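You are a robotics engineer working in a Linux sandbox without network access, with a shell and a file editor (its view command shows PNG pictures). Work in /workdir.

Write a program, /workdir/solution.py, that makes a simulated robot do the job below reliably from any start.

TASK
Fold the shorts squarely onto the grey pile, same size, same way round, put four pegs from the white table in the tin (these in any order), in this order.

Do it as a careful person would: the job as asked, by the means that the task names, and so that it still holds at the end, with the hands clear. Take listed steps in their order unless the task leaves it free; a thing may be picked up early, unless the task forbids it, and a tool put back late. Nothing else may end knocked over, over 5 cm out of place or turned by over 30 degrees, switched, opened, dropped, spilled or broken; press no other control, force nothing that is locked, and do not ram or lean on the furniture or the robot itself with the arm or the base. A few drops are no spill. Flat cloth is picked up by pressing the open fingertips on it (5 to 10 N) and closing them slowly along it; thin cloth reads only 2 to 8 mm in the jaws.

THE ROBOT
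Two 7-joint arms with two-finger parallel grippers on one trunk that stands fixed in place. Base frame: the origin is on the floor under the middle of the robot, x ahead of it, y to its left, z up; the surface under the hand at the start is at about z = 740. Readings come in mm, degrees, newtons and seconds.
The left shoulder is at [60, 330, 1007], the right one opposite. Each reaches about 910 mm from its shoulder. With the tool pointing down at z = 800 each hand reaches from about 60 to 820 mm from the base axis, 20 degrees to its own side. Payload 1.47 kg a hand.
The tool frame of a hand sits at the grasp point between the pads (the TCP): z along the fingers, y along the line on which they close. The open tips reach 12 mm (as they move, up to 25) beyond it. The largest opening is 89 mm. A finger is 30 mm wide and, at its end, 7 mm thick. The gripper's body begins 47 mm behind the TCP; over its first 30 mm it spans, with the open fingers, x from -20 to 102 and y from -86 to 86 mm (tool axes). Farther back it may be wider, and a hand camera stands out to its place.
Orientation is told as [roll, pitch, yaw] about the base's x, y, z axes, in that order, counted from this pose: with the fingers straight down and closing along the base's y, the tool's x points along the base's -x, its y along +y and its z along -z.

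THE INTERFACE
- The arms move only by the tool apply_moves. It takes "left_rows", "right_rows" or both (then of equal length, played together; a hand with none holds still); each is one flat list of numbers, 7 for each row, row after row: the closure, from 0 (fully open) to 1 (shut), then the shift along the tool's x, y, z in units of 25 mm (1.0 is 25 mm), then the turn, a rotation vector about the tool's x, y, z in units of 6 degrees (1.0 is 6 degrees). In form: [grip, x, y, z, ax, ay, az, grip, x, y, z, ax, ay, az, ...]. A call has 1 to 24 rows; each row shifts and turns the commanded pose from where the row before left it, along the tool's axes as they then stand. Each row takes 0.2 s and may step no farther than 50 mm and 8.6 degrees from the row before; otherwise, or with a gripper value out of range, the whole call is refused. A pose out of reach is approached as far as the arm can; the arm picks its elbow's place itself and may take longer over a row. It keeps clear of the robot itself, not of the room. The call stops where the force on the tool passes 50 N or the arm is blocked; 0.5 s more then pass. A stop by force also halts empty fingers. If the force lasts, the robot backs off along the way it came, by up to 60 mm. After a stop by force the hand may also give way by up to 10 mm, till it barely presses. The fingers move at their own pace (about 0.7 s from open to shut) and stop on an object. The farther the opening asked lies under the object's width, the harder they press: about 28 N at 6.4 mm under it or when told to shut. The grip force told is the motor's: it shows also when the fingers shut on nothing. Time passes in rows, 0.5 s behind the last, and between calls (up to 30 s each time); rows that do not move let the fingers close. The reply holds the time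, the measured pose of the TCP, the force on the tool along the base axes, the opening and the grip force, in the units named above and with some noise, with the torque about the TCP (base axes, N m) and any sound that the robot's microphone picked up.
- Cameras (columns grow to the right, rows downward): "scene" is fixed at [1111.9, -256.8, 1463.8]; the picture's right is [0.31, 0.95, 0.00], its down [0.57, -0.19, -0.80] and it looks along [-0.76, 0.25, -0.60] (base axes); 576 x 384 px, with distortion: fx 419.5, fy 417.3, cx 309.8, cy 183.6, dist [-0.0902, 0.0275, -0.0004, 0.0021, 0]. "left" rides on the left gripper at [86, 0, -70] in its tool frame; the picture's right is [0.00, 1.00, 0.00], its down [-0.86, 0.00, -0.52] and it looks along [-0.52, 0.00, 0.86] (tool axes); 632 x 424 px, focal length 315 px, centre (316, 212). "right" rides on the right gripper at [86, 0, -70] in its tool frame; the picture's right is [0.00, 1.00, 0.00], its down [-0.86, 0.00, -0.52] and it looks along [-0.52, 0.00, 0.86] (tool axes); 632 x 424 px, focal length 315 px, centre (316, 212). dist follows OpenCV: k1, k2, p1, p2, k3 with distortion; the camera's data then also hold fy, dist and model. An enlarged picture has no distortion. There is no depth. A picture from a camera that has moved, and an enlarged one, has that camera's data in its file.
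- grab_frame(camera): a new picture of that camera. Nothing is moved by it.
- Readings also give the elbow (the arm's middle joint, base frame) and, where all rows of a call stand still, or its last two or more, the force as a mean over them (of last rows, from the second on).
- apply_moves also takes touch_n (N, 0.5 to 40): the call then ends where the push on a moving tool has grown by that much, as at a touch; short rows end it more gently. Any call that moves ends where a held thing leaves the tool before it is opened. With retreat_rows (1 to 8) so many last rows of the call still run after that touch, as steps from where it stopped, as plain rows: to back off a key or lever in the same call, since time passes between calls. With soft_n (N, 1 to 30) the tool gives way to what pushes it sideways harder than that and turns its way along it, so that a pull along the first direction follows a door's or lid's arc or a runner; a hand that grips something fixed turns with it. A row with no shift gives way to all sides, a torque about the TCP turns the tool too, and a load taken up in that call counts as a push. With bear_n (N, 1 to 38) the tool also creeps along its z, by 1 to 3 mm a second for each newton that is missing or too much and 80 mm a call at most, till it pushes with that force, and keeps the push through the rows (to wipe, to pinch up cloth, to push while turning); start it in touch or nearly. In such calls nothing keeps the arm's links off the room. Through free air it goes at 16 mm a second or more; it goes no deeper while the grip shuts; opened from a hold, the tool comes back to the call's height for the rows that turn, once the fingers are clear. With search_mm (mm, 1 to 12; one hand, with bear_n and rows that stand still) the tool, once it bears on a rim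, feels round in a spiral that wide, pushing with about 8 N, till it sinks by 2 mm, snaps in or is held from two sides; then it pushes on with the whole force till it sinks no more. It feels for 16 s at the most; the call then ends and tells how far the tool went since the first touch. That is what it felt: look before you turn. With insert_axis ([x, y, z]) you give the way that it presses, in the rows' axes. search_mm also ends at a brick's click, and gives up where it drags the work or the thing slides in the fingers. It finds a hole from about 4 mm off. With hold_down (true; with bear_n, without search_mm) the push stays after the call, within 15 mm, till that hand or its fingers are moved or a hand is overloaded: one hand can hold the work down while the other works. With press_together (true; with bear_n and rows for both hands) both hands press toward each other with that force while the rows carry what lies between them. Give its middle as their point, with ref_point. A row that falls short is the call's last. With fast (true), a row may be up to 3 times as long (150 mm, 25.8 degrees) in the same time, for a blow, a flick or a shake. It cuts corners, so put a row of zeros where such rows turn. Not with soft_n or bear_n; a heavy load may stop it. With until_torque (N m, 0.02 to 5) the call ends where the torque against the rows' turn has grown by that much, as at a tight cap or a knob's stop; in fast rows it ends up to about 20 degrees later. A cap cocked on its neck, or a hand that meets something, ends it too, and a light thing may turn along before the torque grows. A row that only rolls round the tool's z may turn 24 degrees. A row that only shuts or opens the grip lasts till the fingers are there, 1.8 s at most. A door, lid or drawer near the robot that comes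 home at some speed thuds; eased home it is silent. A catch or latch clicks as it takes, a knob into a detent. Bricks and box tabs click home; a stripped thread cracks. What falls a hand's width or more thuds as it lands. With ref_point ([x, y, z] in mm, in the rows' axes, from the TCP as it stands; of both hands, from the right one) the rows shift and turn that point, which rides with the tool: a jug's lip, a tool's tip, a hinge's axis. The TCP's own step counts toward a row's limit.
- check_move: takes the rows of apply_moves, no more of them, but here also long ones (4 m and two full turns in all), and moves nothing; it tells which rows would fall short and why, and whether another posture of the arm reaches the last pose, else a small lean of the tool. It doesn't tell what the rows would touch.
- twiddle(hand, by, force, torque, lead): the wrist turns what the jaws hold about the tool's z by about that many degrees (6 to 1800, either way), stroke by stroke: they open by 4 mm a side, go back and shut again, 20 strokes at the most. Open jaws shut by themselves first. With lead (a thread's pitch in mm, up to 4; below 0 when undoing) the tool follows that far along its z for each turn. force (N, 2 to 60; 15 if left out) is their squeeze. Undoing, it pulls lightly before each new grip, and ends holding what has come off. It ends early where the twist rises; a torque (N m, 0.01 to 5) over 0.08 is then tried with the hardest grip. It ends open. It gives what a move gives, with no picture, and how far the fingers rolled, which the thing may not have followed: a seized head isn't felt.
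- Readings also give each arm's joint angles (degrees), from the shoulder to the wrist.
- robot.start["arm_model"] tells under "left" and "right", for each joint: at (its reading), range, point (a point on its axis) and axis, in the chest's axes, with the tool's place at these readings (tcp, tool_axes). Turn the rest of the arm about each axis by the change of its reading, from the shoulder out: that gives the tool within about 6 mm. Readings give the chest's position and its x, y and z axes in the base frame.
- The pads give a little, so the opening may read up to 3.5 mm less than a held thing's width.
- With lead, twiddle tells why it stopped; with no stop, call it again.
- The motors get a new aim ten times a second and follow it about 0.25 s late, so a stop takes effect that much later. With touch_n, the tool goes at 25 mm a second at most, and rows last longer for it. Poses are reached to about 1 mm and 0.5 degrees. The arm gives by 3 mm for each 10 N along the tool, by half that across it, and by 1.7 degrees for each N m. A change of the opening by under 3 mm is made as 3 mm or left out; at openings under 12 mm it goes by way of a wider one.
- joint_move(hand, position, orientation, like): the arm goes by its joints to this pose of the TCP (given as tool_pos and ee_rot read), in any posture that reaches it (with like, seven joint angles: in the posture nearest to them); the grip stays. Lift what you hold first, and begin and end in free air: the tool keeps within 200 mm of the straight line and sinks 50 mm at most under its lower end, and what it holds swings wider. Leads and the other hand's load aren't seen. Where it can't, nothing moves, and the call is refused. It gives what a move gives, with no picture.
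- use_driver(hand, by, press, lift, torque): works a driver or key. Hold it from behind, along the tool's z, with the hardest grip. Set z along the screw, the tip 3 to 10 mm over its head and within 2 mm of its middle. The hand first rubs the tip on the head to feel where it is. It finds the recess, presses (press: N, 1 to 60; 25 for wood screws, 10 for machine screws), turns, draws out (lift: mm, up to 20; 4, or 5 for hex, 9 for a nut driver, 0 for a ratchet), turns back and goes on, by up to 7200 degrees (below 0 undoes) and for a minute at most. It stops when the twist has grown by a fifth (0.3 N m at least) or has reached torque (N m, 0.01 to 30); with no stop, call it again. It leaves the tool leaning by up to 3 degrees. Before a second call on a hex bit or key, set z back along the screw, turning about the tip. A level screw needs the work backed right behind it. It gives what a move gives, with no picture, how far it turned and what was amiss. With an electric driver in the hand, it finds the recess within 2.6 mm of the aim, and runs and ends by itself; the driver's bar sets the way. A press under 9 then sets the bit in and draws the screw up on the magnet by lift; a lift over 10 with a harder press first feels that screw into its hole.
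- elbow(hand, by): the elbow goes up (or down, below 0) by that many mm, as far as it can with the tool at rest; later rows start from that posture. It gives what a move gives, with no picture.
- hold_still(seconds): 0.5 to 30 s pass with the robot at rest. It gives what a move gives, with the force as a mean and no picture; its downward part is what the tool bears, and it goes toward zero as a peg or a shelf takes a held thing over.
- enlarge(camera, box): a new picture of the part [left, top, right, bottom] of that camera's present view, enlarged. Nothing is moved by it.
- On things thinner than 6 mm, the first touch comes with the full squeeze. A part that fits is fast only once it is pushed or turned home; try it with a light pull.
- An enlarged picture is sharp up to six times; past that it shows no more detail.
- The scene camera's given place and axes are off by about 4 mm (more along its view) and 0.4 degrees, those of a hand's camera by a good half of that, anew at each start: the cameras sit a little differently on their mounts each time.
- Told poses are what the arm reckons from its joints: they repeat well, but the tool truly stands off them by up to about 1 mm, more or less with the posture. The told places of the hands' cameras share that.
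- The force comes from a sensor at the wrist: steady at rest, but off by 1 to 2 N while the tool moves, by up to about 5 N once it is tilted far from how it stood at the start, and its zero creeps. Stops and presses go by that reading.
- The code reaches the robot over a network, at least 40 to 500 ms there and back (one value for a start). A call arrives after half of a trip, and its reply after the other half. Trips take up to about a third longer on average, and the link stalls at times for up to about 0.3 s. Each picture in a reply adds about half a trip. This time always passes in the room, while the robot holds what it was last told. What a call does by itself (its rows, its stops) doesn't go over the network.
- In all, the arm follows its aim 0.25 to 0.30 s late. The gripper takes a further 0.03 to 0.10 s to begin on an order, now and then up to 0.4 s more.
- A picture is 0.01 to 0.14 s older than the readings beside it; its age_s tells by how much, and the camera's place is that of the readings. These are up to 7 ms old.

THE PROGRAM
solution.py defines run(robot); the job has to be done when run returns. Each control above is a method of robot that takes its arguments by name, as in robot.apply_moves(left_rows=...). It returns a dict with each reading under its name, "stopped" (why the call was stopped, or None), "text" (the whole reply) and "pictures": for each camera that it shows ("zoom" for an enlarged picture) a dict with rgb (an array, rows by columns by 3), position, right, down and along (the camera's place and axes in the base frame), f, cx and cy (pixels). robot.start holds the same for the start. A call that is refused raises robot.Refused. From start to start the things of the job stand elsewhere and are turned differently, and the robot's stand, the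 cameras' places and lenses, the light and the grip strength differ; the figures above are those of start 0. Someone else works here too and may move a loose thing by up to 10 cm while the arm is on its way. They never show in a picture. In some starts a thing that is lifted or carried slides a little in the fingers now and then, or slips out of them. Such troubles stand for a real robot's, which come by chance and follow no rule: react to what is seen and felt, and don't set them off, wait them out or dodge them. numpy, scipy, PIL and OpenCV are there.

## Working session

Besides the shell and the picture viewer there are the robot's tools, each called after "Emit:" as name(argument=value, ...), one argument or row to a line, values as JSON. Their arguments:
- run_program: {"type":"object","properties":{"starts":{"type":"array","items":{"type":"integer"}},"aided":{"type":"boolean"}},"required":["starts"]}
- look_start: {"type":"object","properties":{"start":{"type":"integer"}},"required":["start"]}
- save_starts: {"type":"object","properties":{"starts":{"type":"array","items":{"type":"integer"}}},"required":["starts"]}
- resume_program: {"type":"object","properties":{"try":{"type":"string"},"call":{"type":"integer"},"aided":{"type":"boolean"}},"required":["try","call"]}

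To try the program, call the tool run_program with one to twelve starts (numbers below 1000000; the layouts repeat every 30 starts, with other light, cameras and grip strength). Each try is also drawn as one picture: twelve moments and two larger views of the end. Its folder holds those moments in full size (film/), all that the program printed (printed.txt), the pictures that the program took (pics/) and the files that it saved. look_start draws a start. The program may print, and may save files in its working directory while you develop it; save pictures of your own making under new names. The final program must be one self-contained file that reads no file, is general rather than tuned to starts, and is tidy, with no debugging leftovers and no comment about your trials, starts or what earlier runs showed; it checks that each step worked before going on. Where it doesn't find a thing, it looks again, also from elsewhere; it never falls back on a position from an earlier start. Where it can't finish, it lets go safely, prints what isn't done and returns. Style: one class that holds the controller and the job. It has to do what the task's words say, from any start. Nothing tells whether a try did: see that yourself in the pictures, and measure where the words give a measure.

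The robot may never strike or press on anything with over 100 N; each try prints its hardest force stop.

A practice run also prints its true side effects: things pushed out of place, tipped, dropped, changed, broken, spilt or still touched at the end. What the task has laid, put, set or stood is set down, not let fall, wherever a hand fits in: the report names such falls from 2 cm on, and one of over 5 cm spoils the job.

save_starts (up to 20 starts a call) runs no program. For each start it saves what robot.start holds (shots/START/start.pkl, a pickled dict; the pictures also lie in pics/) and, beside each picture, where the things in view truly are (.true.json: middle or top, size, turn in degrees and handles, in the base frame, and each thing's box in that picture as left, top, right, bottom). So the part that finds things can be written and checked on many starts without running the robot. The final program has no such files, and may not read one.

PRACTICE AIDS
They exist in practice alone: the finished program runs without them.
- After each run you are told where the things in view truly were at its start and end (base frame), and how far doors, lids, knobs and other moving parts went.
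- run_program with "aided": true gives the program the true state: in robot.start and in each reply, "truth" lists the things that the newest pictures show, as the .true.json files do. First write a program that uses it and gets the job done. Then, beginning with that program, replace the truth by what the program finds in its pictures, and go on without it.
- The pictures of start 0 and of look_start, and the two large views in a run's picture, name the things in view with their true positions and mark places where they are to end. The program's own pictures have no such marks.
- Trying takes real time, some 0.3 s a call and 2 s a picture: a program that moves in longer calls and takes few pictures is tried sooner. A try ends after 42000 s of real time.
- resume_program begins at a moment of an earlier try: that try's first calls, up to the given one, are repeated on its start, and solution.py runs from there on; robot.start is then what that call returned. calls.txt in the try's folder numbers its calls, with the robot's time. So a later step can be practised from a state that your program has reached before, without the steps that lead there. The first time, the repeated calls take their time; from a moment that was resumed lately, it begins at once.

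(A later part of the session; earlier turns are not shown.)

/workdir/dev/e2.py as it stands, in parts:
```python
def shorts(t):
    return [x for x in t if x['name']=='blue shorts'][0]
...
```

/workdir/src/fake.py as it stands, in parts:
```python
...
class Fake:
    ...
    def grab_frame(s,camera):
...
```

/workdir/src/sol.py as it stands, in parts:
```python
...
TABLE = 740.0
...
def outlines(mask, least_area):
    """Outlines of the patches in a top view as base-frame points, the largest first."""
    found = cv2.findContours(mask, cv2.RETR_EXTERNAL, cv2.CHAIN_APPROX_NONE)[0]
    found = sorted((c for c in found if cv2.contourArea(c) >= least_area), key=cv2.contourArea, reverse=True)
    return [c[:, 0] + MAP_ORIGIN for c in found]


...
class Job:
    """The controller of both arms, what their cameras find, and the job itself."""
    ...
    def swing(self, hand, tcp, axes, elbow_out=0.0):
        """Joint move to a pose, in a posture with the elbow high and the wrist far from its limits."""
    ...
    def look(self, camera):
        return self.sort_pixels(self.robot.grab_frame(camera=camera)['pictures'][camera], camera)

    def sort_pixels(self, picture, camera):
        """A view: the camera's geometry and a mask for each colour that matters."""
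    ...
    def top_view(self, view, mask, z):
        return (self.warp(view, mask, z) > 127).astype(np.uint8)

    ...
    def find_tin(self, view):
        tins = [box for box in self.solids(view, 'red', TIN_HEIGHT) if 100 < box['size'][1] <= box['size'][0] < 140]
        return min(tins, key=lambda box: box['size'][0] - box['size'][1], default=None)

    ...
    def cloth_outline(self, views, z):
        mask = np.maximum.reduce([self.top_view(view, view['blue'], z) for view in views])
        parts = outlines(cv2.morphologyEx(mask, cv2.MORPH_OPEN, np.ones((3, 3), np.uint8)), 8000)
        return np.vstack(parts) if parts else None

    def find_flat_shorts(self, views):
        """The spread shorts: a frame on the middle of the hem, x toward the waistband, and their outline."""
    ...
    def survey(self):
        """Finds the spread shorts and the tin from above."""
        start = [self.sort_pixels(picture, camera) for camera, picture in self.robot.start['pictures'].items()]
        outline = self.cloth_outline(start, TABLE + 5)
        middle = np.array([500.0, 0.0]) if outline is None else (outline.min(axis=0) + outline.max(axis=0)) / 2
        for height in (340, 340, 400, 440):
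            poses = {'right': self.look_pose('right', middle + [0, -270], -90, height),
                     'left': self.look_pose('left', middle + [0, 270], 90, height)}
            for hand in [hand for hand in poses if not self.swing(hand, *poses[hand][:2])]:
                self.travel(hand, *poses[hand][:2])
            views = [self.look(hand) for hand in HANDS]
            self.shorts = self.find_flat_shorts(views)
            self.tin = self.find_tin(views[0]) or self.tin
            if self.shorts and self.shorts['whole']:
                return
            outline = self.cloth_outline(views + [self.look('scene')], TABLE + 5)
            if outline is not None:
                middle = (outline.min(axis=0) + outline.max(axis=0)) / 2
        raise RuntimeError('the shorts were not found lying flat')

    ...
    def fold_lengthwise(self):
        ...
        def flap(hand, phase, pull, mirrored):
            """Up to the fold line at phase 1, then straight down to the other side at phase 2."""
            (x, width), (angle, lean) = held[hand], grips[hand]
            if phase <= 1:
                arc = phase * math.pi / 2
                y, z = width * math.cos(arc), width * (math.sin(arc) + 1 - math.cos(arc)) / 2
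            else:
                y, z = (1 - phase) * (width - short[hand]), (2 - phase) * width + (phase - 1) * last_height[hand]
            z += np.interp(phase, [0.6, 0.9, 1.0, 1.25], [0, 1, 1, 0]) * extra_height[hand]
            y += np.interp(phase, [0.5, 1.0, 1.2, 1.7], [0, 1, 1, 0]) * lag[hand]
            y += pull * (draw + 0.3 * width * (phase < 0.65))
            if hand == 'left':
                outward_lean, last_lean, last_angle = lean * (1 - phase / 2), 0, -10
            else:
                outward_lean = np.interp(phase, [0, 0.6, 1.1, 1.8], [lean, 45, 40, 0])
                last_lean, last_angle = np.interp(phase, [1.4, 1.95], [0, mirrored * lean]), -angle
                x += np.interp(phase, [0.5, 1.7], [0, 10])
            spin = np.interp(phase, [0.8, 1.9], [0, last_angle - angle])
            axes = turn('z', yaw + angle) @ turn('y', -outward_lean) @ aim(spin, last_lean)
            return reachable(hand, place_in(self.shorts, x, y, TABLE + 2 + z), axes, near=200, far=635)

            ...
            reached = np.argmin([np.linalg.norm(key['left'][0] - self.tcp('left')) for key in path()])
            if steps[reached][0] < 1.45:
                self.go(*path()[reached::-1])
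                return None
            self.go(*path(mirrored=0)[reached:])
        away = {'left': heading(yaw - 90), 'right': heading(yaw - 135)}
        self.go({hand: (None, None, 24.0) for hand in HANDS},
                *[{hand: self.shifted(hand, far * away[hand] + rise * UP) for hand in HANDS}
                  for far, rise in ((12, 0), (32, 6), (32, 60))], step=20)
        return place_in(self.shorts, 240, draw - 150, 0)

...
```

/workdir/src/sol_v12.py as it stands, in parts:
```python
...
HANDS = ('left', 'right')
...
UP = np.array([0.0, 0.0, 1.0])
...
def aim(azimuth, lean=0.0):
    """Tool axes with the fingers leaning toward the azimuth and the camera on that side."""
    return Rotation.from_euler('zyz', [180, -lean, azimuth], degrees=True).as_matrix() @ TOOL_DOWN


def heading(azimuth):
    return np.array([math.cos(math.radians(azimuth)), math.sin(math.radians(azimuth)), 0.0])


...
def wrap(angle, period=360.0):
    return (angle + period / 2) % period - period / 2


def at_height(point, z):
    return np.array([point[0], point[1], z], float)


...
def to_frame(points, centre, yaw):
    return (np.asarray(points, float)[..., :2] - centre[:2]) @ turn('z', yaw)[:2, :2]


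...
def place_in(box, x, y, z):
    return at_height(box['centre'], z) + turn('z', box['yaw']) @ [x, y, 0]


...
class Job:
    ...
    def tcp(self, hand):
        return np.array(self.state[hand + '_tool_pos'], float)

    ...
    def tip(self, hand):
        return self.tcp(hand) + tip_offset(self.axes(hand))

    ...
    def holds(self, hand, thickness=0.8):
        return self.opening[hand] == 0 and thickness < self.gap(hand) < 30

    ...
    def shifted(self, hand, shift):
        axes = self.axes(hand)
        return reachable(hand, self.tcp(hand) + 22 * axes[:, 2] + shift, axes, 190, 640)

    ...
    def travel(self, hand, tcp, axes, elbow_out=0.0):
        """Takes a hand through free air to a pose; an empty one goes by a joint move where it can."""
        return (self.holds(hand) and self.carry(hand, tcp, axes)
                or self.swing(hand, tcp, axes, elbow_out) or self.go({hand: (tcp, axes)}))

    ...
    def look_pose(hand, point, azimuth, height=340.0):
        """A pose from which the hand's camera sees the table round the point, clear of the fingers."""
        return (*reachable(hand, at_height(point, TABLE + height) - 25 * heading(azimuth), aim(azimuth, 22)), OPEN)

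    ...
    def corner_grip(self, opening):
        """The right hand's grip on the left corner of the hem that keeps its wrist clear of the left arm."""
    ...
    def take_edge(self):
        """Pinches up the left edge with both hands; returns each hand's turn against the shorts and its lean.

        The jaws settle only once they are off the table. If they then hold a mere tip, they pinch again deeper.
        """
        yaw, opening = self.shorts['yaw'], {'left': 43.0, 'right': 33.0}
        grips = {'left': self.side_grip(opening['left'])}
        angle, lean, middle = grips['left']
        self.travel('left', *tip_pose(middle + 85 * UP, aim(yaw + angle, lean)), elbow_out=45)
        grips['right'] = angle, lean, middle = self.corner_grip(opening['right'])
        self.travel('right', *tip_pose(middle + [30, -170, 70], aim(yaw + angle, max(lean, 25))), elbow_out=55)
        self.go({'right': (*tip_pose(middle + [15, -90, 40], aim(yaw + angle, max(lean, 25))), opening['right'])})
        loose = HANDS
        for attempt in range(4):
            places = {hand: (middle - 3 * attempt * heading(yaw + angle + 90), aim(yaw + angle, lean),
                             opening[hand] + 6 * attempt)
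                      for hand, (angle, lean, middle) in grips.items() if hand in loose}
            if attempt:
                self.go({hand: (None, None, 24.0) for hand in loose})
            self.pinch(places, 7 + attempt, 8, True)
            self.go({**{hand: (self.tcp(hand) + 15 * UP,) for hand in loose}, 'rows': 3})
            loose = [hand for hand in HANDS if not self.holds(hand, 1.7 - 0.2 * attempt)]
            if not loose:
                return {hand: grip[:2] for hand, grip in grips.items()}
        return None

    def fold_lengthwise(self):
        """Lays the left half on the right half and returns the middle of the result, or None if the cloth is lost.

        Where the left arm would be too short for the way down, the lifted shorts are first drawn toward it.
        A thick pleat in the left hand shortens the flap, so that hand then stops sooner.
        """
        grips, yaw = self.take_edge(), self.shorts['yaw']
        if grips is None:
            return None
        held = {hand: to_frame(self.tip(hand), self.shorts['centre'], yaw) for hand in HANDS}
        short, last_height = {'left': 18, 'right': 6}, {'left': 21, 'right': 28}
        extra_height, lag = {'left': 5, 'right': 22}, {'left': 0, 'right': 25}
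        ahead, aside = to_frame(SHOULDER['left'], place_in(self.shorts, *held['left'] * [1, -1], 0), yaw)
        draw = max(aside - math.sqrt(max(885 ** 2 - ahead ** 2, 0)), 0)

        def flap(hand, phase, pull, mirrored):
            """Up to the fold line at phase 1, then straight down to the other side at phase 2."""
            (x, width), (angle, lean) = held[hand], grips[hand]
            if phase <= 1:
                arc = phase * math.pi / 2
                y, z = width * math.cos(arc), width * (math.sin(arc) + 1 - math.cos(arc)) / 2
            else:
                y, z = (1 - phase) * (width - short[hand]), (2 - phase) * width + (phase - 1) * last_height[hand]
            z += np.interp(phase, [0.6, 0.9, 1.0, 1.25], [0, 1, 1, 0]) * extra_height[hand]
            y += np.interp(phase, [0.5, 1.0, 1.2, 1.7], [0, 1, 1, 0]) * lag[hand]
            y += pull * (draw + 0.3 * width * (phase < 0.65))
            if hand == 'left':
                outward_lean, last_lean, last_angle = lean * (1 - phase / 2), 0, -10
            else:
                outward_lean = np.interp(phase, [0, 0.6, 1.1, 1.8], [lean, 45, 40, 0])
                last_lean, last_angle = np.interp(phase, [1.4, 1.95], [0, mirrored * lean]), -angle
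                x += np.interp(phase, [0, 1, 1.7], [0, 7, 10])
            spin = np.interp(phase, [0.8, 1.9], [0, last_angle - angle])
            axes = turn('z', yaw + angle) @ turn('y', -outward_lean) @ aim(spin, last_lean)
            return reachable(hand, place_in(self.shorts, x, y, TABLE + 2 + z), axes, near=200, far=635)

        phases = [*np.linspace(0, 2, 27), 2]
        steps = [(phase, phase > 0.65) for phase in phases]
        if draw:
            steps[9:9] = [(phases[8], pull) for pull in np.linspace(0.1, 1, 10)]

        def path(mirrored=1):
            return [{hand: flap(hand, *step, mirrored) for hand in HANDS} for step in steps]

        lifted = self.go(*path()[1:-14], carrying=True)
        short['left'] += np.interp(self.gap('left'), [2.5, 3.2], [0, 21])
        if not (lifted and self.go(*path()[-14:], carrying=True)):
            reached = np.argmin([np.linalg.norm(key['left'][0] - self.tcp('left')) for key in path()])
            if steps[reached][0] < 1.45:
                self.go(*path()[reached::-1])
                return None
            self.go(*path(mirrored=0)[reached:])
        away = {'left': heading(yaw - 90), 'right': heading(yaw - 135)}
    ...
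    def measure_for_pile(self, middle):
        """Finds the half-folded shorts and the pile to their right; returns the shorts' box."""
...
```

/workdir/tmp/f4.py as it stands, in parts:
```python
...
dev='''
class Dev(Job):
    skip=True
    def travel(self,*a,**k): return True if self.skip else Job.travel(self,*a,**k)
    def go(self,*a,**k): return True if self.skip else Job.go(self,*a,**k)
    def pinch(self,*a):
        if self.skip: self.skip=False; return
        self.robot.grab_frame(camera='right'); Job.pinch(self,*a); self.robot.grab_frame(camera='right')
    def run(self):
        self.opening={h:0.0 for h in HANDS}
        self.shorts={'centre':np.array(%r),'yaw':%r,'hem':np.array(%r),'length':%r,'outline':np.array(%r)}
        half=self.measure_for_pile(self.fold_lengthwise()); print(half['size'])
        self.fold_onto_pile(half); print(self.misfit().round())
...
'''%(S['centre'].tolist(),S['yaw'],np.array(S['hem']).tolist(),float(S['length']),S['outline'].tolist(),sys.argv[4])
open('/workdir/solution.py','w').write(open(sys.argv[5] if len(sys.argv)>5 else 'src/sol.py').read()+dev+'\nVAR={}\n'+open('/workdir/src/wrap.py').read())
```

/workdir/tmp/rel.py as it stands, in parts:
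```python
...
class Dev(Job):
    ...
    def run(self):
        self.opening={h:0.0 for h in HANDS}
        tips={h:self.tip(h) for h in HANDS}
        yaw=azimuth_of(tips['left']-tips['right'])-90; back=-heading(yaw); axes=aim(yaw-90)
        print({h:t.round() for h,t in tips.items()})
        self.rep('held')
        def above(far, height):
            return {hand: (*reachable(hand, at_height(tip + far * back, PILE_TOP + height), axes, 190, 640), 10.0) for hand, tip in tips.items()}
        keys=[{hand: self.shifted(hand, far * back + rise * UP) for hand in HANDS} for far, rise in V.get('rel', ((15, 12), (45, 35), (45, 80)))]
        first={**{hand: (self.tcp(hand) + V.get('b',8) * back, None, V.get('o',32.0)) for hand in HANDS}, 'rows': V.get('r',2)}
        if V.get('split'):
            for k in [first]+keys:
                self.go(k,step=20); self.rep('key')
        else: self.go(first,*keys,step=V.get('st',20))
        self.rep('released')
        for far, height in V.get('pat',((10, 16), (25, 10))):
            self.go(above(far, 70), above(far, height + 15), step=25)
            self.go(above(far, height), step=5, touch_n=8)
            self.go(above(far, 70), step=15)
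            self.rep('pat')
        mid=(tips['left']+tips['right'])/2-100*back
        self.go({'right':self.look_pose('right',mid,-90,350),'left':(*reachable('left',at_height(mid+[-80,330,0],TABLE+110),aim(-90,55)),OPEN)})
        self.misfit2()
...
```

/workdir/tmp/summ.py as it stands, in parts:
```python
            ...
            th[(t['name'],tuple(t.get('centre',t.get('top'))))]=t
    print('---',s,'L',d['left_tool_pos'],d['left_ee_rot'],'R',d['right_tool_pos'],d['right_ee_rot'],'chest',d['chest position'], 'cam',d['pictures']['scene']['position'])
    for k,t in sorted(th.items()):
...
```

View /workdir/tmp/a.png

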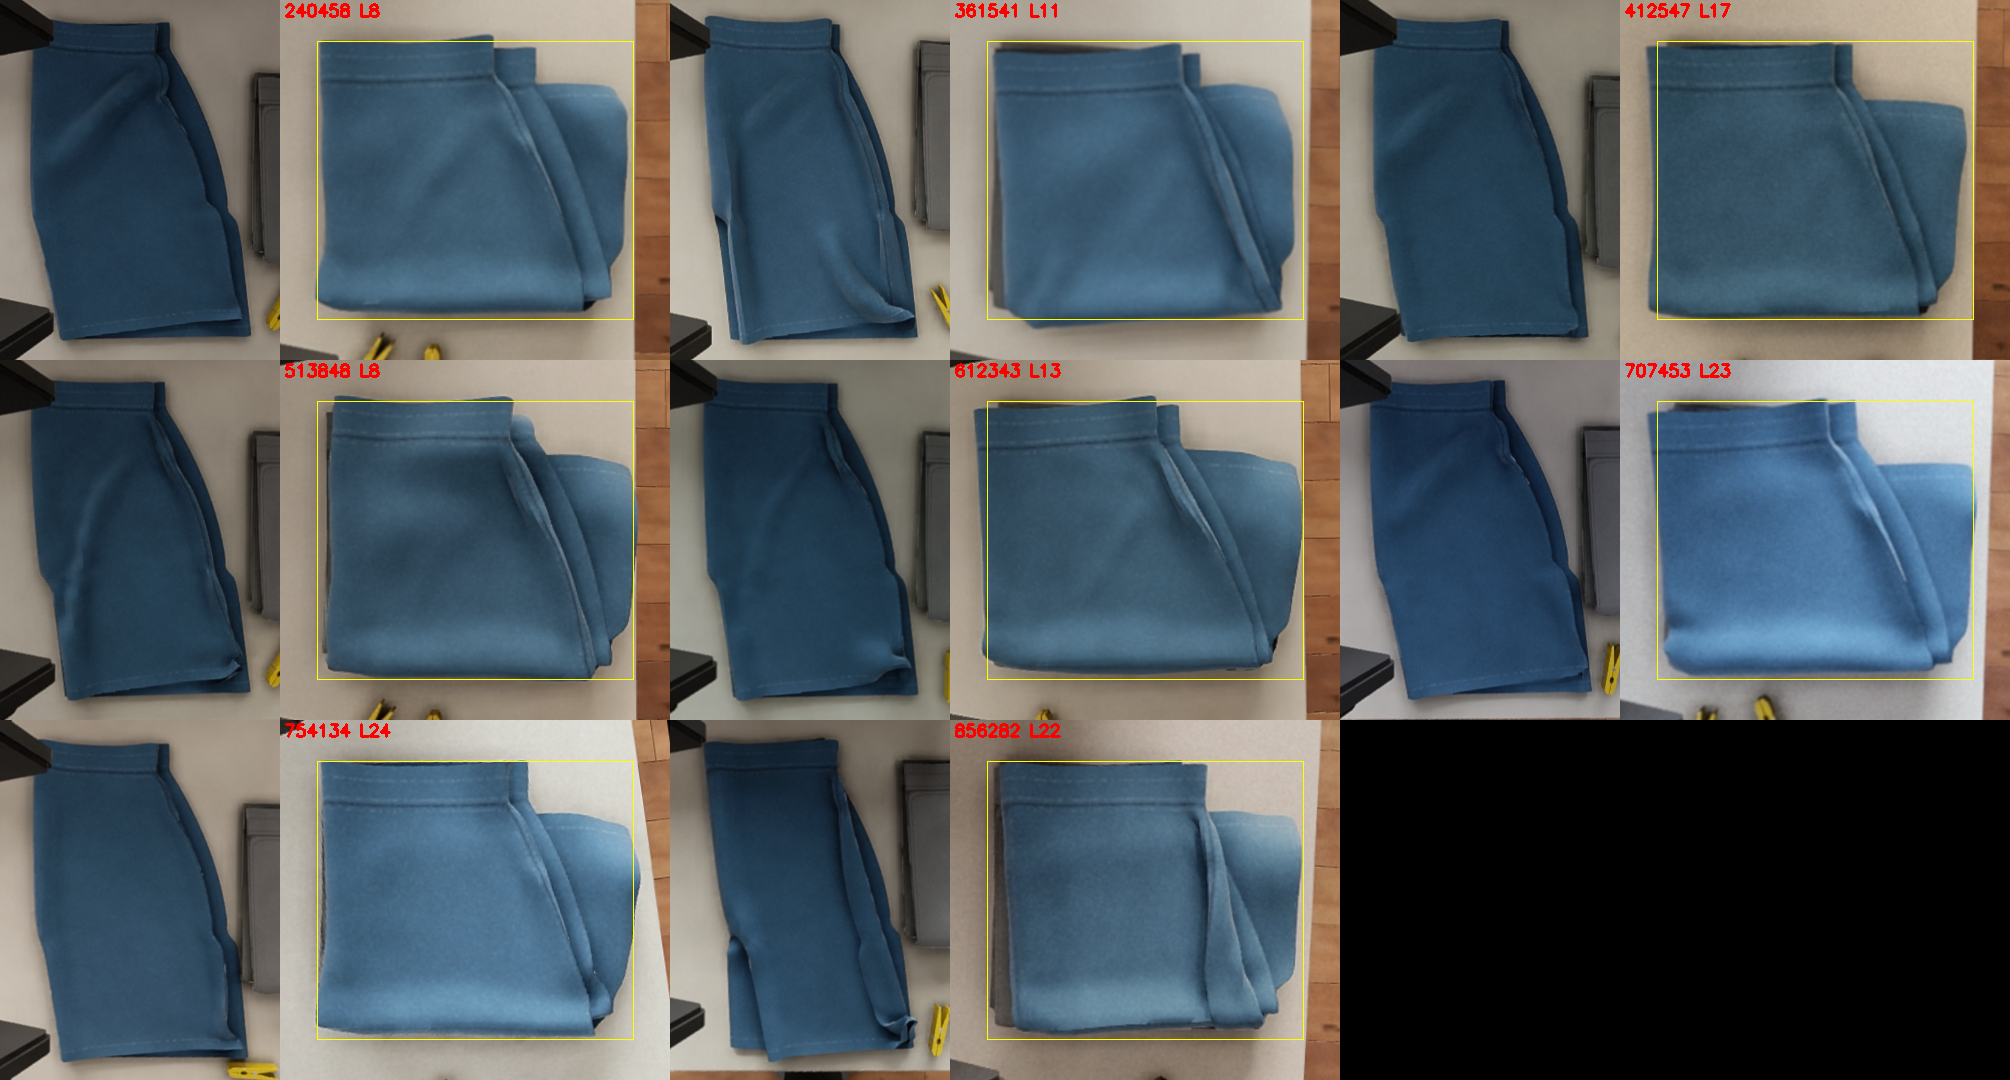

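```bash
cd /workdir && python - <<'E'
s=open('src/sol_v12.py').read()
old=s[s.index("        loose = HANDS\n"):s.index("    def fold_lengthwise")]
new='''        loose, trial = HANDS, 42 * UP + 12 * heading(yaw - 90)
        for attempt in range(4):
            places = {hand: (middle - 5 * attempt * heading(yaw + angle + 90), aim(yaw + angle, lean),
                             opening[hand] + 10 * attempt)
                      for hand, (angle, lean, middle) in grips.items() if hand in loose}
            self.pinch(places, 7 + attempt, 8, True)
            held = {hand: to_frame(self.tip(hand), self.shorts['centre'], yaw) for hand in HANDS}
            self.go({**{hand: (self.tcp(hand) + trial,) for hand in HANDS}, 'rows': 3})
            loose = [hand for hand in HANDS if not self.holds(hand, 1.7 - 0.2 * attempt)]
            if not loose:
                return {hand: (*held[hand], *grips[hand][:2]) for hand in HANDS}
            self.go({**{hand: (self.tcp(hand) - 0.9 * trial,) for hand in HANDS}, 'rows': 3},
                    {hand: (None, None, 24.0) for hand in loose})
        return None

'''
s=s.replace(old,new)
old=s[s.index('        """Pinches up the left edge with both hands; returns'):s.index("        yaw, opening = self.shorts['yaw'], {'left': 43.0")]
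s=s.replace(old,'''        """Pinches up the left edge; returns each hand's place on the shorts, its turn against them and its lean.

        A short lift tries the grips: jaws that then hold a mere tip of cloth pinch again, deeper.
        """
''')
s=s.replace("x += np.interp(phase, [0, 1, 1.7], [0, 7, 10])","x += np.interp(phase, [0.5, 1.7], [0, 10])")
s=s.replace("        held = {hand: to_frame(self.tip(hand), self.shorts['centre'], yaw) for hand in HANDS}\n        short,","        short,")
s=s.replace("place_in(self.shorts, *held['left'] * [1, -1], 0), yaw)","place_in(self.shorts, grips['left'][0], -grips['left'][1], 0), yaw)")
s=s.replace("(x, width), (angle, lean) = held[hand], grips[hand]","x, width, angle, lean = grips[hand]")
s=s.replace("lifted = self.go(*path()[1:-14], carrying=True)","lifted = self.go(*path()[3:-14], carrying=True)")
open('src/sol_v12.py','w').write(s)
f=open('tmp/f4.py').read()
f=f.replace("    skip=True\n","    skip=True\n    def corner_grip(self,o):\n        return (45,40,at_height(self.shorts['hem'][0],743)+[10.6,-10.6,0])\n")
f=f.replace("half=self.measure_for_pile(self.fold_lengthwise()); print","m=self.fold_lengthwise()\n        if m is None: return print('lost')\n        half=self.measure_for_pile(m); print")
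open('tmp/f4.py','w').write(f)
E
awk 'length>120' src/sol_v12.py; python tmp/f4.py runs/055_start589193 029_left.png 030_right.png "dict()" src/sol_v12.py
```

```text
(no output)
```

Emit:
resume_program(
  try="055_start589193",
  call=30,
  aided=true,
)

```text
start 589193: the program ran to its end; ended at 136 s after 38 calls; force stops 0; side effects: none; picture: runs/062_start589193/film.png
truly, at the start (base frame, mm): blue shorts middle [513.0, -30.0, 742.0], its own corners (two of the hem, then the upper outer ends) [[275.0, 288.0, 744.0], [276.0, -348.0, 744.0], [755.0, -229.0, 745.0], [754.0, 166.0, 750.0]], the middle of its top edge [755.0, -30.0, 742.0], 100% lying open; peg middle [313.0, -373.0, 748.0], turned -11.0 degrees; peg tin top [510.0, 327.0, 744.0], turned -90.0 degrees; peg middle [670.0, 290.0, 748.0], turned -60.0 degrees; peg middle [256.0, 232.0, 748.0], turned 89.0 degrees; peg middle [330.0, -449.0, 748.0], turned -158.0 degrees; tin middle [510.0, 327.0, 763.0], turned -90.0 degrees; folded grey shorts middle [537.0, -493.0, 765.0], turned -88.0 degrees; folded grey shorts middle [542.0, -486.0, 749.0], turned -90.0 degrees
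truly, at the end (base frame, mm): blue shorts middle [543.0, -498.0, 781.0], its own corners (two of the hem, then the upper outer ends) [[590.0, -661.0, 773.0], [640.0, -677.0, 764.0], [695.0, -554.0, 776.0], [691.0, -516.0, 811.0]], the middle of its top edge [683.0, -359.0, 777.0], 33% lying open; peg middle [313.0, -373.0, 748.0], turned -11.0 degrees; peg tin top [508.0, 359.0, 744.0], turned -90.0 degrees; peg middle [670.0, 290.0, 748.0], turned -60.0 degrees; peg middle [256.0, 232.0, 748.0], turned 89.0 degrees; peg middle [330.0, -449.0, 748.0], turned -158.0 degrees; folded grey shorts middle [563.0, -517.0, 764.0], turned -90.0 degrees; folded grey shorts middle [547.0, -491.0, 748.0], turned -91.0 degrees; tin middle [508.0, 359.0, 762.0], turned -90.0 degrees
truly, parts that move: kitchen scale tare button slides from 0 (shut) to 2 (open) mm: -0 at the start, -0 to -0 on the way, -0 at the end
[485.5577605 332.2913699]
[2. 3. 3. 8.]
```

```bash
cd /workdir && cp src/sol.py solution.py && cut -c1-250 runs/062_start589193/log.txt | grep -v '  T [pft]' | sed 's/ q=[^ ]*//g' | head -20; python tmp/w.py 062
```

```text
start None {}
   = side_grip [-20, 0, [660.0, 193.2, 743.0]]
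   = corner_grip [45, 40, [297.6, 292.4, 743.0]]
[1] fold_lengthwise>take_edge t=62.7 stopped in row 3 (right hand): the held thing left the tool; the commanded pose is now the | l [654,164,779] f=[0,0,0] gap=2.3 | r [312,276,779] f=[0,-1,1] gap=0.0
[2] fold_lengthwise>take_edge t=63.8  | l [656,165,784] f=[0,0,0] gap=2.3 | r [313,278,783] f=[-1,-1,0] gap=0.0
[3] fold_lengthwise>take_edge t=65.5  | l [656,176,747] f=[1,0,0] gap=2.3 | r [313,289,746] f=[0,0,1] gap=24.1
[4] fold_lengthwise>take_edge>pinch pic right
      T shorts [[297, 298, 742], [277, -345, 744], [753, -219, 745], [742, 174, 749]] [751.0, -20.0, 742.0] 757.0
[5] fold_lengthwise>take_edge>pinch>pinch t=67.3  | r [301,288,778] f=[0,-1,1] gap=42.9
[6] fold_lengthwise>take_edge>pinch>pinch t=68.4  | r [301,290,747] f=[-1,0,0] gap=42.9
[7] fold_lengthwise>take_edge>pinch>pinch t=69.9  | r [306,293,741] f=[-1,-1,1] gap=42.9
[8] fold_lengthwise>take_edge>pinch>pinch t=72.4  | r [320,285,741] f=[-2,-1,7] gap=4.3
[9] fold_lengthwise>take_edge>pinch pic right
      T shorts [[321, 287, 741], [277, -345, 744], [752, -219, 745], [742, 174, 749]] [750.0, -20.0, 742.0] 760.0
[10] fold_lengthwise>take_edge t=74.0  | l [656,163,788] f=[0,0,0] gap=2.3 | r [322,271,778] f=[-1,0,0] gap=4.3
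[11] fold_lengthwise t=77.7  | l [651,-19,940] f=[0,0,0] gap=2.3 | r [317,4,1059] f=[0,0,0] gap=4.3
[12] fold_lengthwise t=83.4  | l [644,-199,757] f=[1,0,0] gap=2.3 | r [321,-314,760] f=[0,0,0] gap=4.3
[13] fold_lengthwise t=85.8  | l [645,-232,816] f=[1,-1,-1] gap=24.4 | r [298,-337,821] f=[0,0,0] gap=23.5
[14] measure_for_pile JM t=90.4  | r [549,-455,1073] f=[0,0,0] gap=23.5
[15] measure_for_pile JM t=93.3  | l [520,-135,1073] f=[0,0,0] gap=24.4
062_start589193 n,r,f,l [ 6. -6. -7. 10.] size [-1.  4.] top 811.0 [[27, -144], [77, -160], [132, -37], [128, 1]] [120. 158.]
```

```bash
cd /workdir && cut -c1-250 runs/062_start589193/log.txt | grep -v '  T [pt]' | sed 's/ q=[^ ]*//g' | sed -n 22,50p; python - <<'E'
import glob,cv2,numpy as np
fs=sorted(glob.glob('/workdir/runs/062_start589193/pics/*right.png'))[-3:]
ims=[cv2.resize(cv2.imread(f),(632,424)) for f in fs]+[cv2.resize(cv2.imread(f),(632,424)) for f in sorted(glob.glob('/workdir/runs/062_start589193/film/*.png'))[6:9]]
cv2.imwrite('/workdir/tmp/b.png',np.vstack([np.hstack(ims[:3]),np.hstack(ims[3:])]))
E
```

```text
[17] measure_for_pile pic left
      T shorts [[305, -318, 769], [276, -345, 743], [750, -213, 745], [738, -190, 768]] [742.0, -14.0, 744.0] 769.0
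      T folded [563.0, -517.0, 764.0] -90.0 0
      T folded [547.0, -491.0, 748.0] -91.0 0
[18] measure_for_pile pic right
      T shorts [[305, -318, 769], [276, -345, 743], [750, -213, 745], [738, -190, 768]] [742.0, -14.0, 744.0] 769.0
      T folded [563.0, -517.0, 764.0] -90.0 0
      T folded [547.0, -491.0, 748.0] -91.0 0
   = find_pile {'centre': [556.0, -512.7], 'yaw': 0.4, 'size': [272.0, 310.0]}
   = measure_for_pile {'centre': [507.1, -176.9], 'yaw': 0.8, 'size': [485.6, 332.3]}
[19] fold_onto_pile>take_crease>pinch pic right
      T shorts [[305, -318, 769], [276, -345, 743], [750, -213, 745], [738, -190, 768]] [742.0, -14.0, 744.0] 769.0
      T folded [563.0, -517.0, 764.0] -90.0 0
      T folded [547.0, -491.0, 748.0] -91.0 0
[20] fold_onto_pile>take_crease>pinch>pinch t=98.6  | l [485,-39,780] f=[0,0,0] gap=78.0 | r [489,-277,781] f=[0,0,0] gap=78.0
[21] fold_onto_pile>take_crease>pinch>pinch t=99.7  | l [486,-38,750] f=[0,0,0] gap=78.0 | r [488,-277,750] f=[0,0,0] gap=78.0
[22] fold_onto_pile>take_crease>pinch>pinch t=101.2  | l [486,-39,736] f=[0,1,3] gap=78.0 | r [488,-277,736] f=[0,0,1] gap=78.0
[23] fold_onto_pile>take_crease>pinch>pinch t=106.6  | l [488,-40,744] f=[1,0,9] gap=9.9 | r [490,-276,743] f=[-1,1,9] gap=8.7
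[24] fold_onto_pile>take_crease>pinch pic right
      T shorts [[338, -321, 767], [309, -347, 744], [727, -212, 745], [712, -186, 771]] [714.0, -15.0, 753.0] 780.0
      T folded [547.0, -491.0, 748.0] -91.0 0
      T folded [563.0, -517.0, 764.0] -90.0 0
   = take_crease 139.2
[25] fold_onto_pile t=110.1  | l [487,-2,1038] f=[0,-1,-1] gap=9.3 | r [489,-238,1040] f=[0,1,-1] gap=8.1
[26] fold_onto_pile t=113.2  | l [574,-352,1027] f=[2,-8,-1] gap=9.3 | r [600,-583,1056] f=[-1,8,-1] gap=7.2
[27] fold_onto_pile>follow_pile pic right
      T shorts [[570, -639, 902], [606, -669, 872], [616, -553, 816], [646, -507, 829]] [614.0, -361.0, 817.0] 1084.0
      T folded [563.0, -517.0, 764.0] -90.0 0
      T folded [547.0, -491.0, 748.0] -91.0 0
```

View /workdir/tmp/b.png

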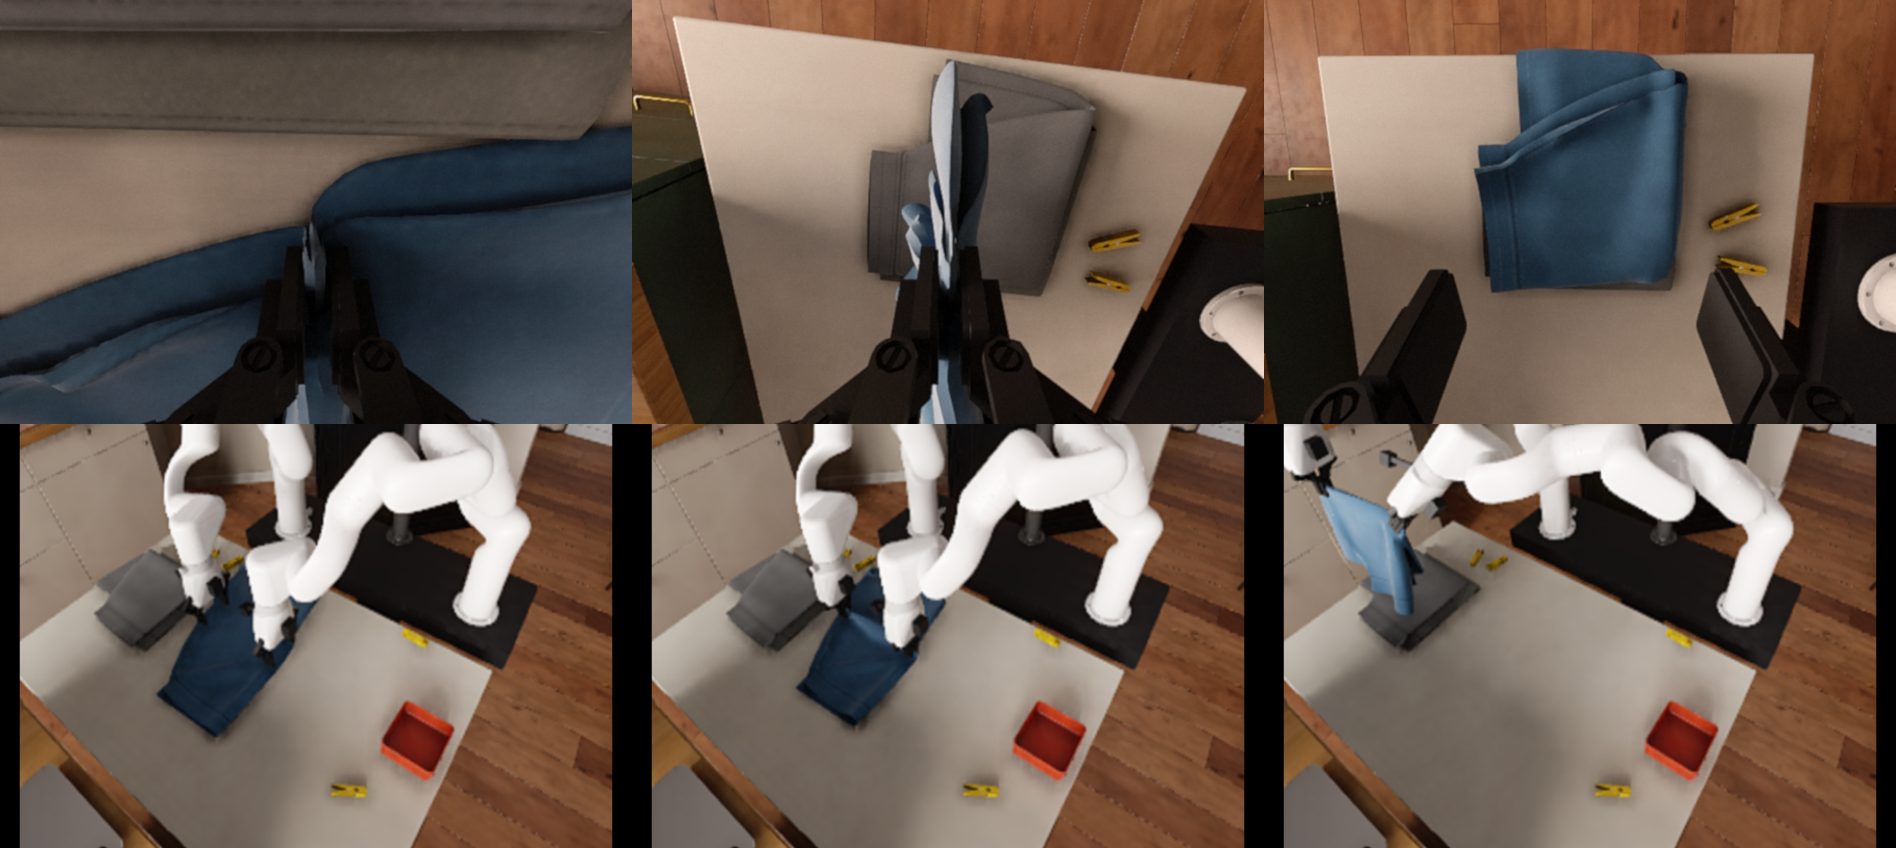

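```bash
cd /workdir && sed -n 40,47p runs/062_start589193/calls.txt; head -2 runs/062_start589193/calls.txt; cat > solution.py <<'E'
import numpy as np
def run(robot):
    def rep(tag):
        l=robot.grab_frame(camera='scene'); print(tag,[t['centre'] for t in l['truth'] if 'grey' in t['name']])
    s=robot.start; print(s['time'],s['right_tool_pos'],s['right_joint angles']); rep('released')
    import sys
    exec(open_src)
E
python - <<'E'
dev='''
class Dev(Job):
    def run(self):
        def rep(tag):
            l=self.robot.grab_frame(camera='right'); k=self.robot.grab_frame(camera='scene'); print(tag,self.state['time'],self.tip('right').round(),[t['centre'] for t in l['truth']+k['truth'] if 'grey' in t['name']])
        self.opening={h:24.0 for h in HANDS}; rep('released')
        self.go({h:self.shifted(h,70*UP) for h in HANDS},step=20); rep('raised')
        self.travel('right',*self.look_pose('right',[549,-490],-90,340)[:2],elbow_out=20); rep('swung')
'''
open('/workdir/solution.py','w').write(open('/workdir/src/sol_v12.py').read()+dev+'\nVAR={}\n'+open('/workdir/src/wrap.py').read())
E
```

```text
40 74.0 s apply_moves
41 77.7 s apply_moves
42 83.4 s apply_moves
43 85.8 s apply_moves
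44 90.4 s joint_move
45 93.3 s joint_move
46 94.6 s apply_moves
47 94.8 s grab_frame
1 5.9 s joint_move
2 12.1 s joint_move
```

Emit:
resume_program(
  try="062_start589193",
  call=43,
  aided=true,
)

```text
start 589193: the program ran to its end; ended at 94 s after 8 calls; force stops 0; side effects: none; picture: runs/063_start589193/film.png
truly, at the start (base frame, mm): blue shorts middle [513.0, -30.0, 742.0], its own corners (two of the hem, then the upper outer ends) [[275.0, 288.0, 744.0], [276.0, -348.0, 744.0], [755.0, -229.0, 745.0], [754.0, 166.0, 750.0]], the middle of its top edge [755.0, -30.0, 742.0], 100% lying open; peg middle [313.0, -373.0, 748.0], turned -11.0 degrees; peg tin top [510.0, 327.0, 744.0], turned -90.0 degrees; peg middle [670.0, 290.0, 748.0], turned -60.0 degrees; peg middle [256.0, 232.0, 748.0], turned 89.0 degrees; peg middle [330.0, -449.0, 748.0], turned -158.0 degrees; tin middle [510.0, 327.0, 763.0], turned -90.0 degrees; folded grey shorts middle [537.0, -493.0, 765.0], turned -88.0 degrees; folded grey shorts middle [542.0, -486.0, 749.0], turned -90.0 degrees
truly, at the end (base frame, mm): blue shorts middle [509.0, -155.0, 746.0], its own corners (two of the hem, then the upper outer ends) [[305.0, -318.0, 769.0], [276.0, -345.0, 743.0], [750.0, -213.0, 745.0], [738.0, -190.0, 768.0]], the middle of its top edge [742.0, -14.0, 744.0], 52% lying open; peg middle [313.0, -373.0, 748.0], turned -11.0 degrees; peg tin top [508.0, 359.0, 744.0], turned -90.0 degrees; peg middle [670.0, 290.0, 748.0], turned -60.0 degrees; peg middle [256.0, 232.0, 748.0], turned 89.0 degrees; peg middle [330.0, -449.0, 748.0], turned -158.0 degrees; folded grey shorts middle [537.0, -493.0, 764.0], turned -88.0 degrees; folded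 grey shorts middle [542.0, -486.0, 748.0], turned -90.0 degrees
truly, parts that move: kitchen scale tare button slides from 0 (shut) to 2 (open) mm: -0 at the start, -0 to -0 on the way, -0 at the end
released 85.8 [ 298. -337.  821.] [[542.0, -486.0, 748.0], [537.0, -493.0, 764.0], [542.0, -486.0, 748.0], [537.0, -493.0, 764.0]]
raised 87.8 [ 298. -336.  891.] [[537.0, -493.0, 764.0], [542.0, -486.0, 748.0], [537.0, -493.0, 764.0], [542.0, -486.0, 748.0]]
swung 93.2 [ 549. -455. 1073.] [[537.0, -493.0, 764.0], [542.0, -486.0, 748.0], [537.0, -493.0, 764.0], [542.0, -486.0, 748.0]]
```

```bash
cd /workdir && cp src/sol.py solution.py
```

```text
(no output)
```

```bash
cd /workdir && python - <<'E'
s=open('src/sol_v12.py').read()
s=s.replace("((12, 0), (32, 6), (32, 60))], step=20)","((12, 0), (32, 6), (32, 130))], step=20)")
old=s[s.index("        start = [self.sort_pixels(picture, camera)"):s.index("        raise RuntimeError('the shorts were not found lying flat')")]
new='''        views = [self.sort_pixels(picture, camera) for camera, picture in self.robot.start['pictures'].items()]
        for height in (340, 340, 400, 440):
            outline = self.cloth_outline(views, TABLE + 5)
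            if outline is None:
                outline = self.cloth_outline([self.look('scene')], TABLE + 5)
            middle = np.array([500.0, 0.0]) if outline is None else (outline.min(axis=0) + outline.max(axis=0)) / 2
            poses = {'right': self.look_pose('right', middle + [0, -270], -90, height),
                     'left': self.look_pose('left', middle + [0, 270], 90, height)}
            for hand in [hand for hand in poses if not self.swing(hand, *poses[hand][:2])]:
                self.travel(hand, *poses[hand][:2])
            views = [self.look(hand) for hand in HANDS]
            self.shorts = self.find_flat_shorts(views)
            self.tin = self.find_tin(views[0]) or self.tin
            if self.shorts and self.shorts['whole']:
                return
'''
s=s.replace(old,new)
open('src/sol_v12.py','w').write(s)
E
cp src/sol_v12.py src/sol.py; cp src/sol.py solution.py; diff src/sol_v11.py src/sol.py; ls shots | wc -l
```

```text
10a11
> from scipy.spatial.distance import cdist
160c161
<     def holds(self, hand, thickness=1.2):
---
>     def holds(self, hand, thickness=0.8):
349a351
>         """The largest blue patch, with what a finger or an arm in the view has cut off from it."""
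352c354,355
<         return np.vstack(parts) if parts else None
---
>         near = [part for part in parts if cdist(part[::5], parts[0][::5]).min() < 110]
>         return np.vstack(near) if near else None
411,413c414
<         start = [self.sort_pixels(picture, camera) for camera, picture in self.robot.start['pictures'].items()]
<         outline = self.cloth_outline(start, TABLE + 5)
<         middle = np.array([500.0, 0.0]) if outline is None else (outline.min(axis=0) + outline.max(axis=0)) / 2
---
>         views = [self.sort_pixels(picture, camera) for camera, picture in self.robot.start['pictures'].items()]
414a416,419
>             outline = self.cloth_outline(views, TABLE + 5)
>             if outline is None:
>                 outline = self.cloth_outline([self.look('scene')], TABLE + 5)
>             middle = np.array([500.0, 0.0]) if outline is None else (outline.min(axis=0) + outline.max(axis=0)) / 2
424,426d428
<             outline = self.cloth_outline(views + [self.look('scene')], TABLE + 5)
<             if outline is not None:
<                 middle = (outline.min(axis=0) + outline.max(axis=0)) / 2
525c527,530
<         """Pinches up the left edge with both hands; returns each hand's turn against the shorts and its lean."""
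---
>         """Pinches up the left edge; returns each hand's place on the shorts, its turn against them and its lean.
> 
>         A short lift tries the grips: jaws that then hold a mere tip of cloth pinch again, deeper.
>         """
532a538
>         loose, trial = HANDS, 42 * UP + 12 * heading(yaw - 90)
534,538c540,542
<             places = {hand: (middle - 3 * attempt * heading(yaw + angle + 90), aim(yaw + angle, lean),
<                              opening[hand] + 6 * attempt)
<                       for hand, (angle, lean, middle) in grips.items() if not self.holds(hand)}
<             if attempt:
<                 self.go({hand: (None, None, 24.0) for hand in places})
---
>             places = {hand: (middle - 5 * attempt * heading(yaw + angle + 90), aim(yaw + angle, lean),
>                              opening[hand] + 10 * attempt)
>                       for hand, (angle, lean, middle) in grips.items() if hand in loose}
540,541c544,550
<             if all(map(self.holds, HANDS)):
<                 return {hand: grip[:2] for hand, grip in grips.items()}
---
>             held = {hand: to_frame(self.tip(hand), self.shorts['centre'], yaw) for hand in HANDS}
>             self.go({**{hand: (self.tcp(hand) + trial,) for hand in HANDS}, 'rows': 3})
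>             loose = [hand for hand in HANDS if not self.holds(hand, 1.7 - 0.2 * attempt)]
>             if not loose:
>                 return {hand: (*held[hand], *grips[hand][:2]) for hand in HANDS}
>             self.go({**{hand: (self.tcp(hand) - 0.9 * trial,) for hand in HANDS}, 'rows': 3},
>                     {hand: (None, None, 24.0) for hand in loose})
553d561
<         held = {hand: to_frame(self.tip(hand), self.shorts['centre'], yaw) for hand in HANDS}
556c564
<         ahead, aside = to_frame(SHOULDER['left'], place_in(self.shorts, *held['left'] * [1, -1], 0), yaw)
---
>         ahead, aside = to_frame(SHOULDER['left'], place_in(self.shorts, grips['left'][0], -grips['left'][1], 0), yaw)
561c569
<             (x, width), (angle, lean) = held[hand], grips[hand]
---
>             x, width, angle, lean = grips[hand]
588c596
<         lifted = self.go(*path()[1:-14], carrying=True)
---
>         lifted = self.go(*path()[3:-14], carrying=True)
599c607
<                   for far, rise in ((12, 0), (32, 6), (32, 60))], step=20)
---
>                   for far, rise in ((12, 0), (32, 6), (32, 130))], step=20)
55
```

Emit:
save_starts(
  starts=[300002,300005,300014,300019,300032,300035,300044,300049,300011,300028,300062,300065,300074,300079,300003,300021,300022,300009,300018,300027],
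)

```text
shots/300002: start.pkl, pics/000_scene.true.json, pics/000_right.true.json, pics/000_left.true.json
shots/300005: start.pkl, pics/000_scene.true.json, pics/000_right.true.json, pics/000_left.true.json
shots/300014: start.pkl, pics/000_scene.true.json, pics/000_right.true.json, pics/000_left.true.json
shots/300019: start.pkl, pics/000_scene.true.json, pics/000_right.true.json, pics/000_left.true.json
shots/300032: start.pkl, pics/000_scene.true.json, pics/000_right.true.json, pics/000_left.true.json
shots/300035: start.pkl, pics/000_scene.true.json, pics/000_right.true.json, pics/000_left.true.json
shots/300044: start.pkl, pics/000_scene.true.json, pics/000_right.true.json, pics/000_left.true.json
shots/300049: start.pkl, pics/000_scene.true.json, pics/000_right.true.json, pics/000_left.true.json
shots/300011: start.pkl, pics/000_scene.true.json, pics/000_right.true.json, pics/000_left.true.json
shots/300028: start.pkl, pics/000_scene.true.json, pics/000_right.true.json, pics/000_left.true.json
shots/300062: start.pkl, pics/000_scene.true.json, pics/000_right.true.json, pics/000_left.true.json
shots/300065: start.pkl, pics/000_scene.true.json, pics/000_right.true.json, pics/000_left.true.json
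shots/300074: start.pkl, pics/000_scene.true.json, pics/000_right.true.json, pics/000_left.true.json
shots/300079: start.pkl, pics/000_scene.true.json, pics/000_right.true.json, pics/000_left.true.json
shots/300003: start.pkl, pics/000_scene.true.json, pics/000_right.true.json, pics/000_left.true.json
shots/300021: start.pkl, pics/000_scene.true.json, pics/000_right.true.json, pics/000_left.true.json
shots/300022: start.pkl, pics/000_scene.true.json, pics/000_right.true.json, pics/000_left.true.json
shots/300009: start.pkl, pics/000_scene.true.json, pics/000_right.true.json, pics/000_left.true.json
shots/300018: start.pkl, pics/000_scene.true.json, pics/000_right.true.json, pics/000_left.true.json
shots/300027: start.pkl, pics/000_scene.true.json, pics/000_right.true.json, pics/000_left.true.json
```

```bash
cd /workdir && cat > tmp/guess.py <<'E'
import sys,glob,json,cv2,numpy as np
sys.path.insert(0,'src')
from sol import *
class R: start={'left_finger_gap':89,'right_finger_gap':89}
j=Job(R)
def load(f):
    p=json.load(open(f[:-3]+'json')); p['rgb']=cv2.imread(f)[...,::-1].copy(); return p
true={}
for f in glob.glob('shots/*/pics/000_scene.true.json'):
    T=json.load(open(f)); T=T if isinstance(T,list) else [v for v in T.values() if isinstance(v,list)][0]
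    for t in T:
        if t['name']=='blue shorts': true[int(f.split('/')[1])%30]=np.array(t['centre'][:2])
errs=[]
for d in glob.glob('shots/*')+sum((glob.glob(f'runs/{a}_*') for a in ('027','035','050','054','055')),[]):
    st=int(d.split('start')[-1].split('/')[-1])
    V=[j.sort_pixels(load(f'{d}/pics/000_{c}.png'),c) for c in('scene','left','right')]
    o=j.cloth_outline(V,745); m=(o.min(0)+o.max(0))/2
    mask=np.maximum.reduce([j.top_view(v,v['blue'],745) for v in V]); parts=outlines(cv2.morphologyEx(mask,cv2.MORPH_OPEN,np.ones((3,3),np.uint8)),8000)
    e=m-true[st%30]; errs.append(np.abs(e).max())
    if np.abs(e).max()>25 or len(parts)>1: print(st,st%30,e,[(round(cv2.contourArea(p.astype(np.float32))/1000),round(cdist(p[::5],parts[0][::5]).min())) for p in parts])
print(len(errs),np.percentile(errs,[50,90,100]))
E
python tmp/guess.py
```

```text
927452 2 [10.5  5.5] [(249, 0), (22, 300)]
117 [ 6.5 11.2 15. ]
```

```bash
cd /workdir && cmp src/sol.py solution.py && python -c "
import random
r=random.SystemRandom()
s=[r.randrange(1000,1000000) for _ in range(12)]; print(s,[x%30 for x in s])"
```

```text
[731440, 524199, 417982, 672900, 164595, 911950, 671722, 906293, 162194, 872689, 383929, 14183] [10, 9, 22, 0, 15, 10, 22, 23, 14, 19, 19, 23]
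```

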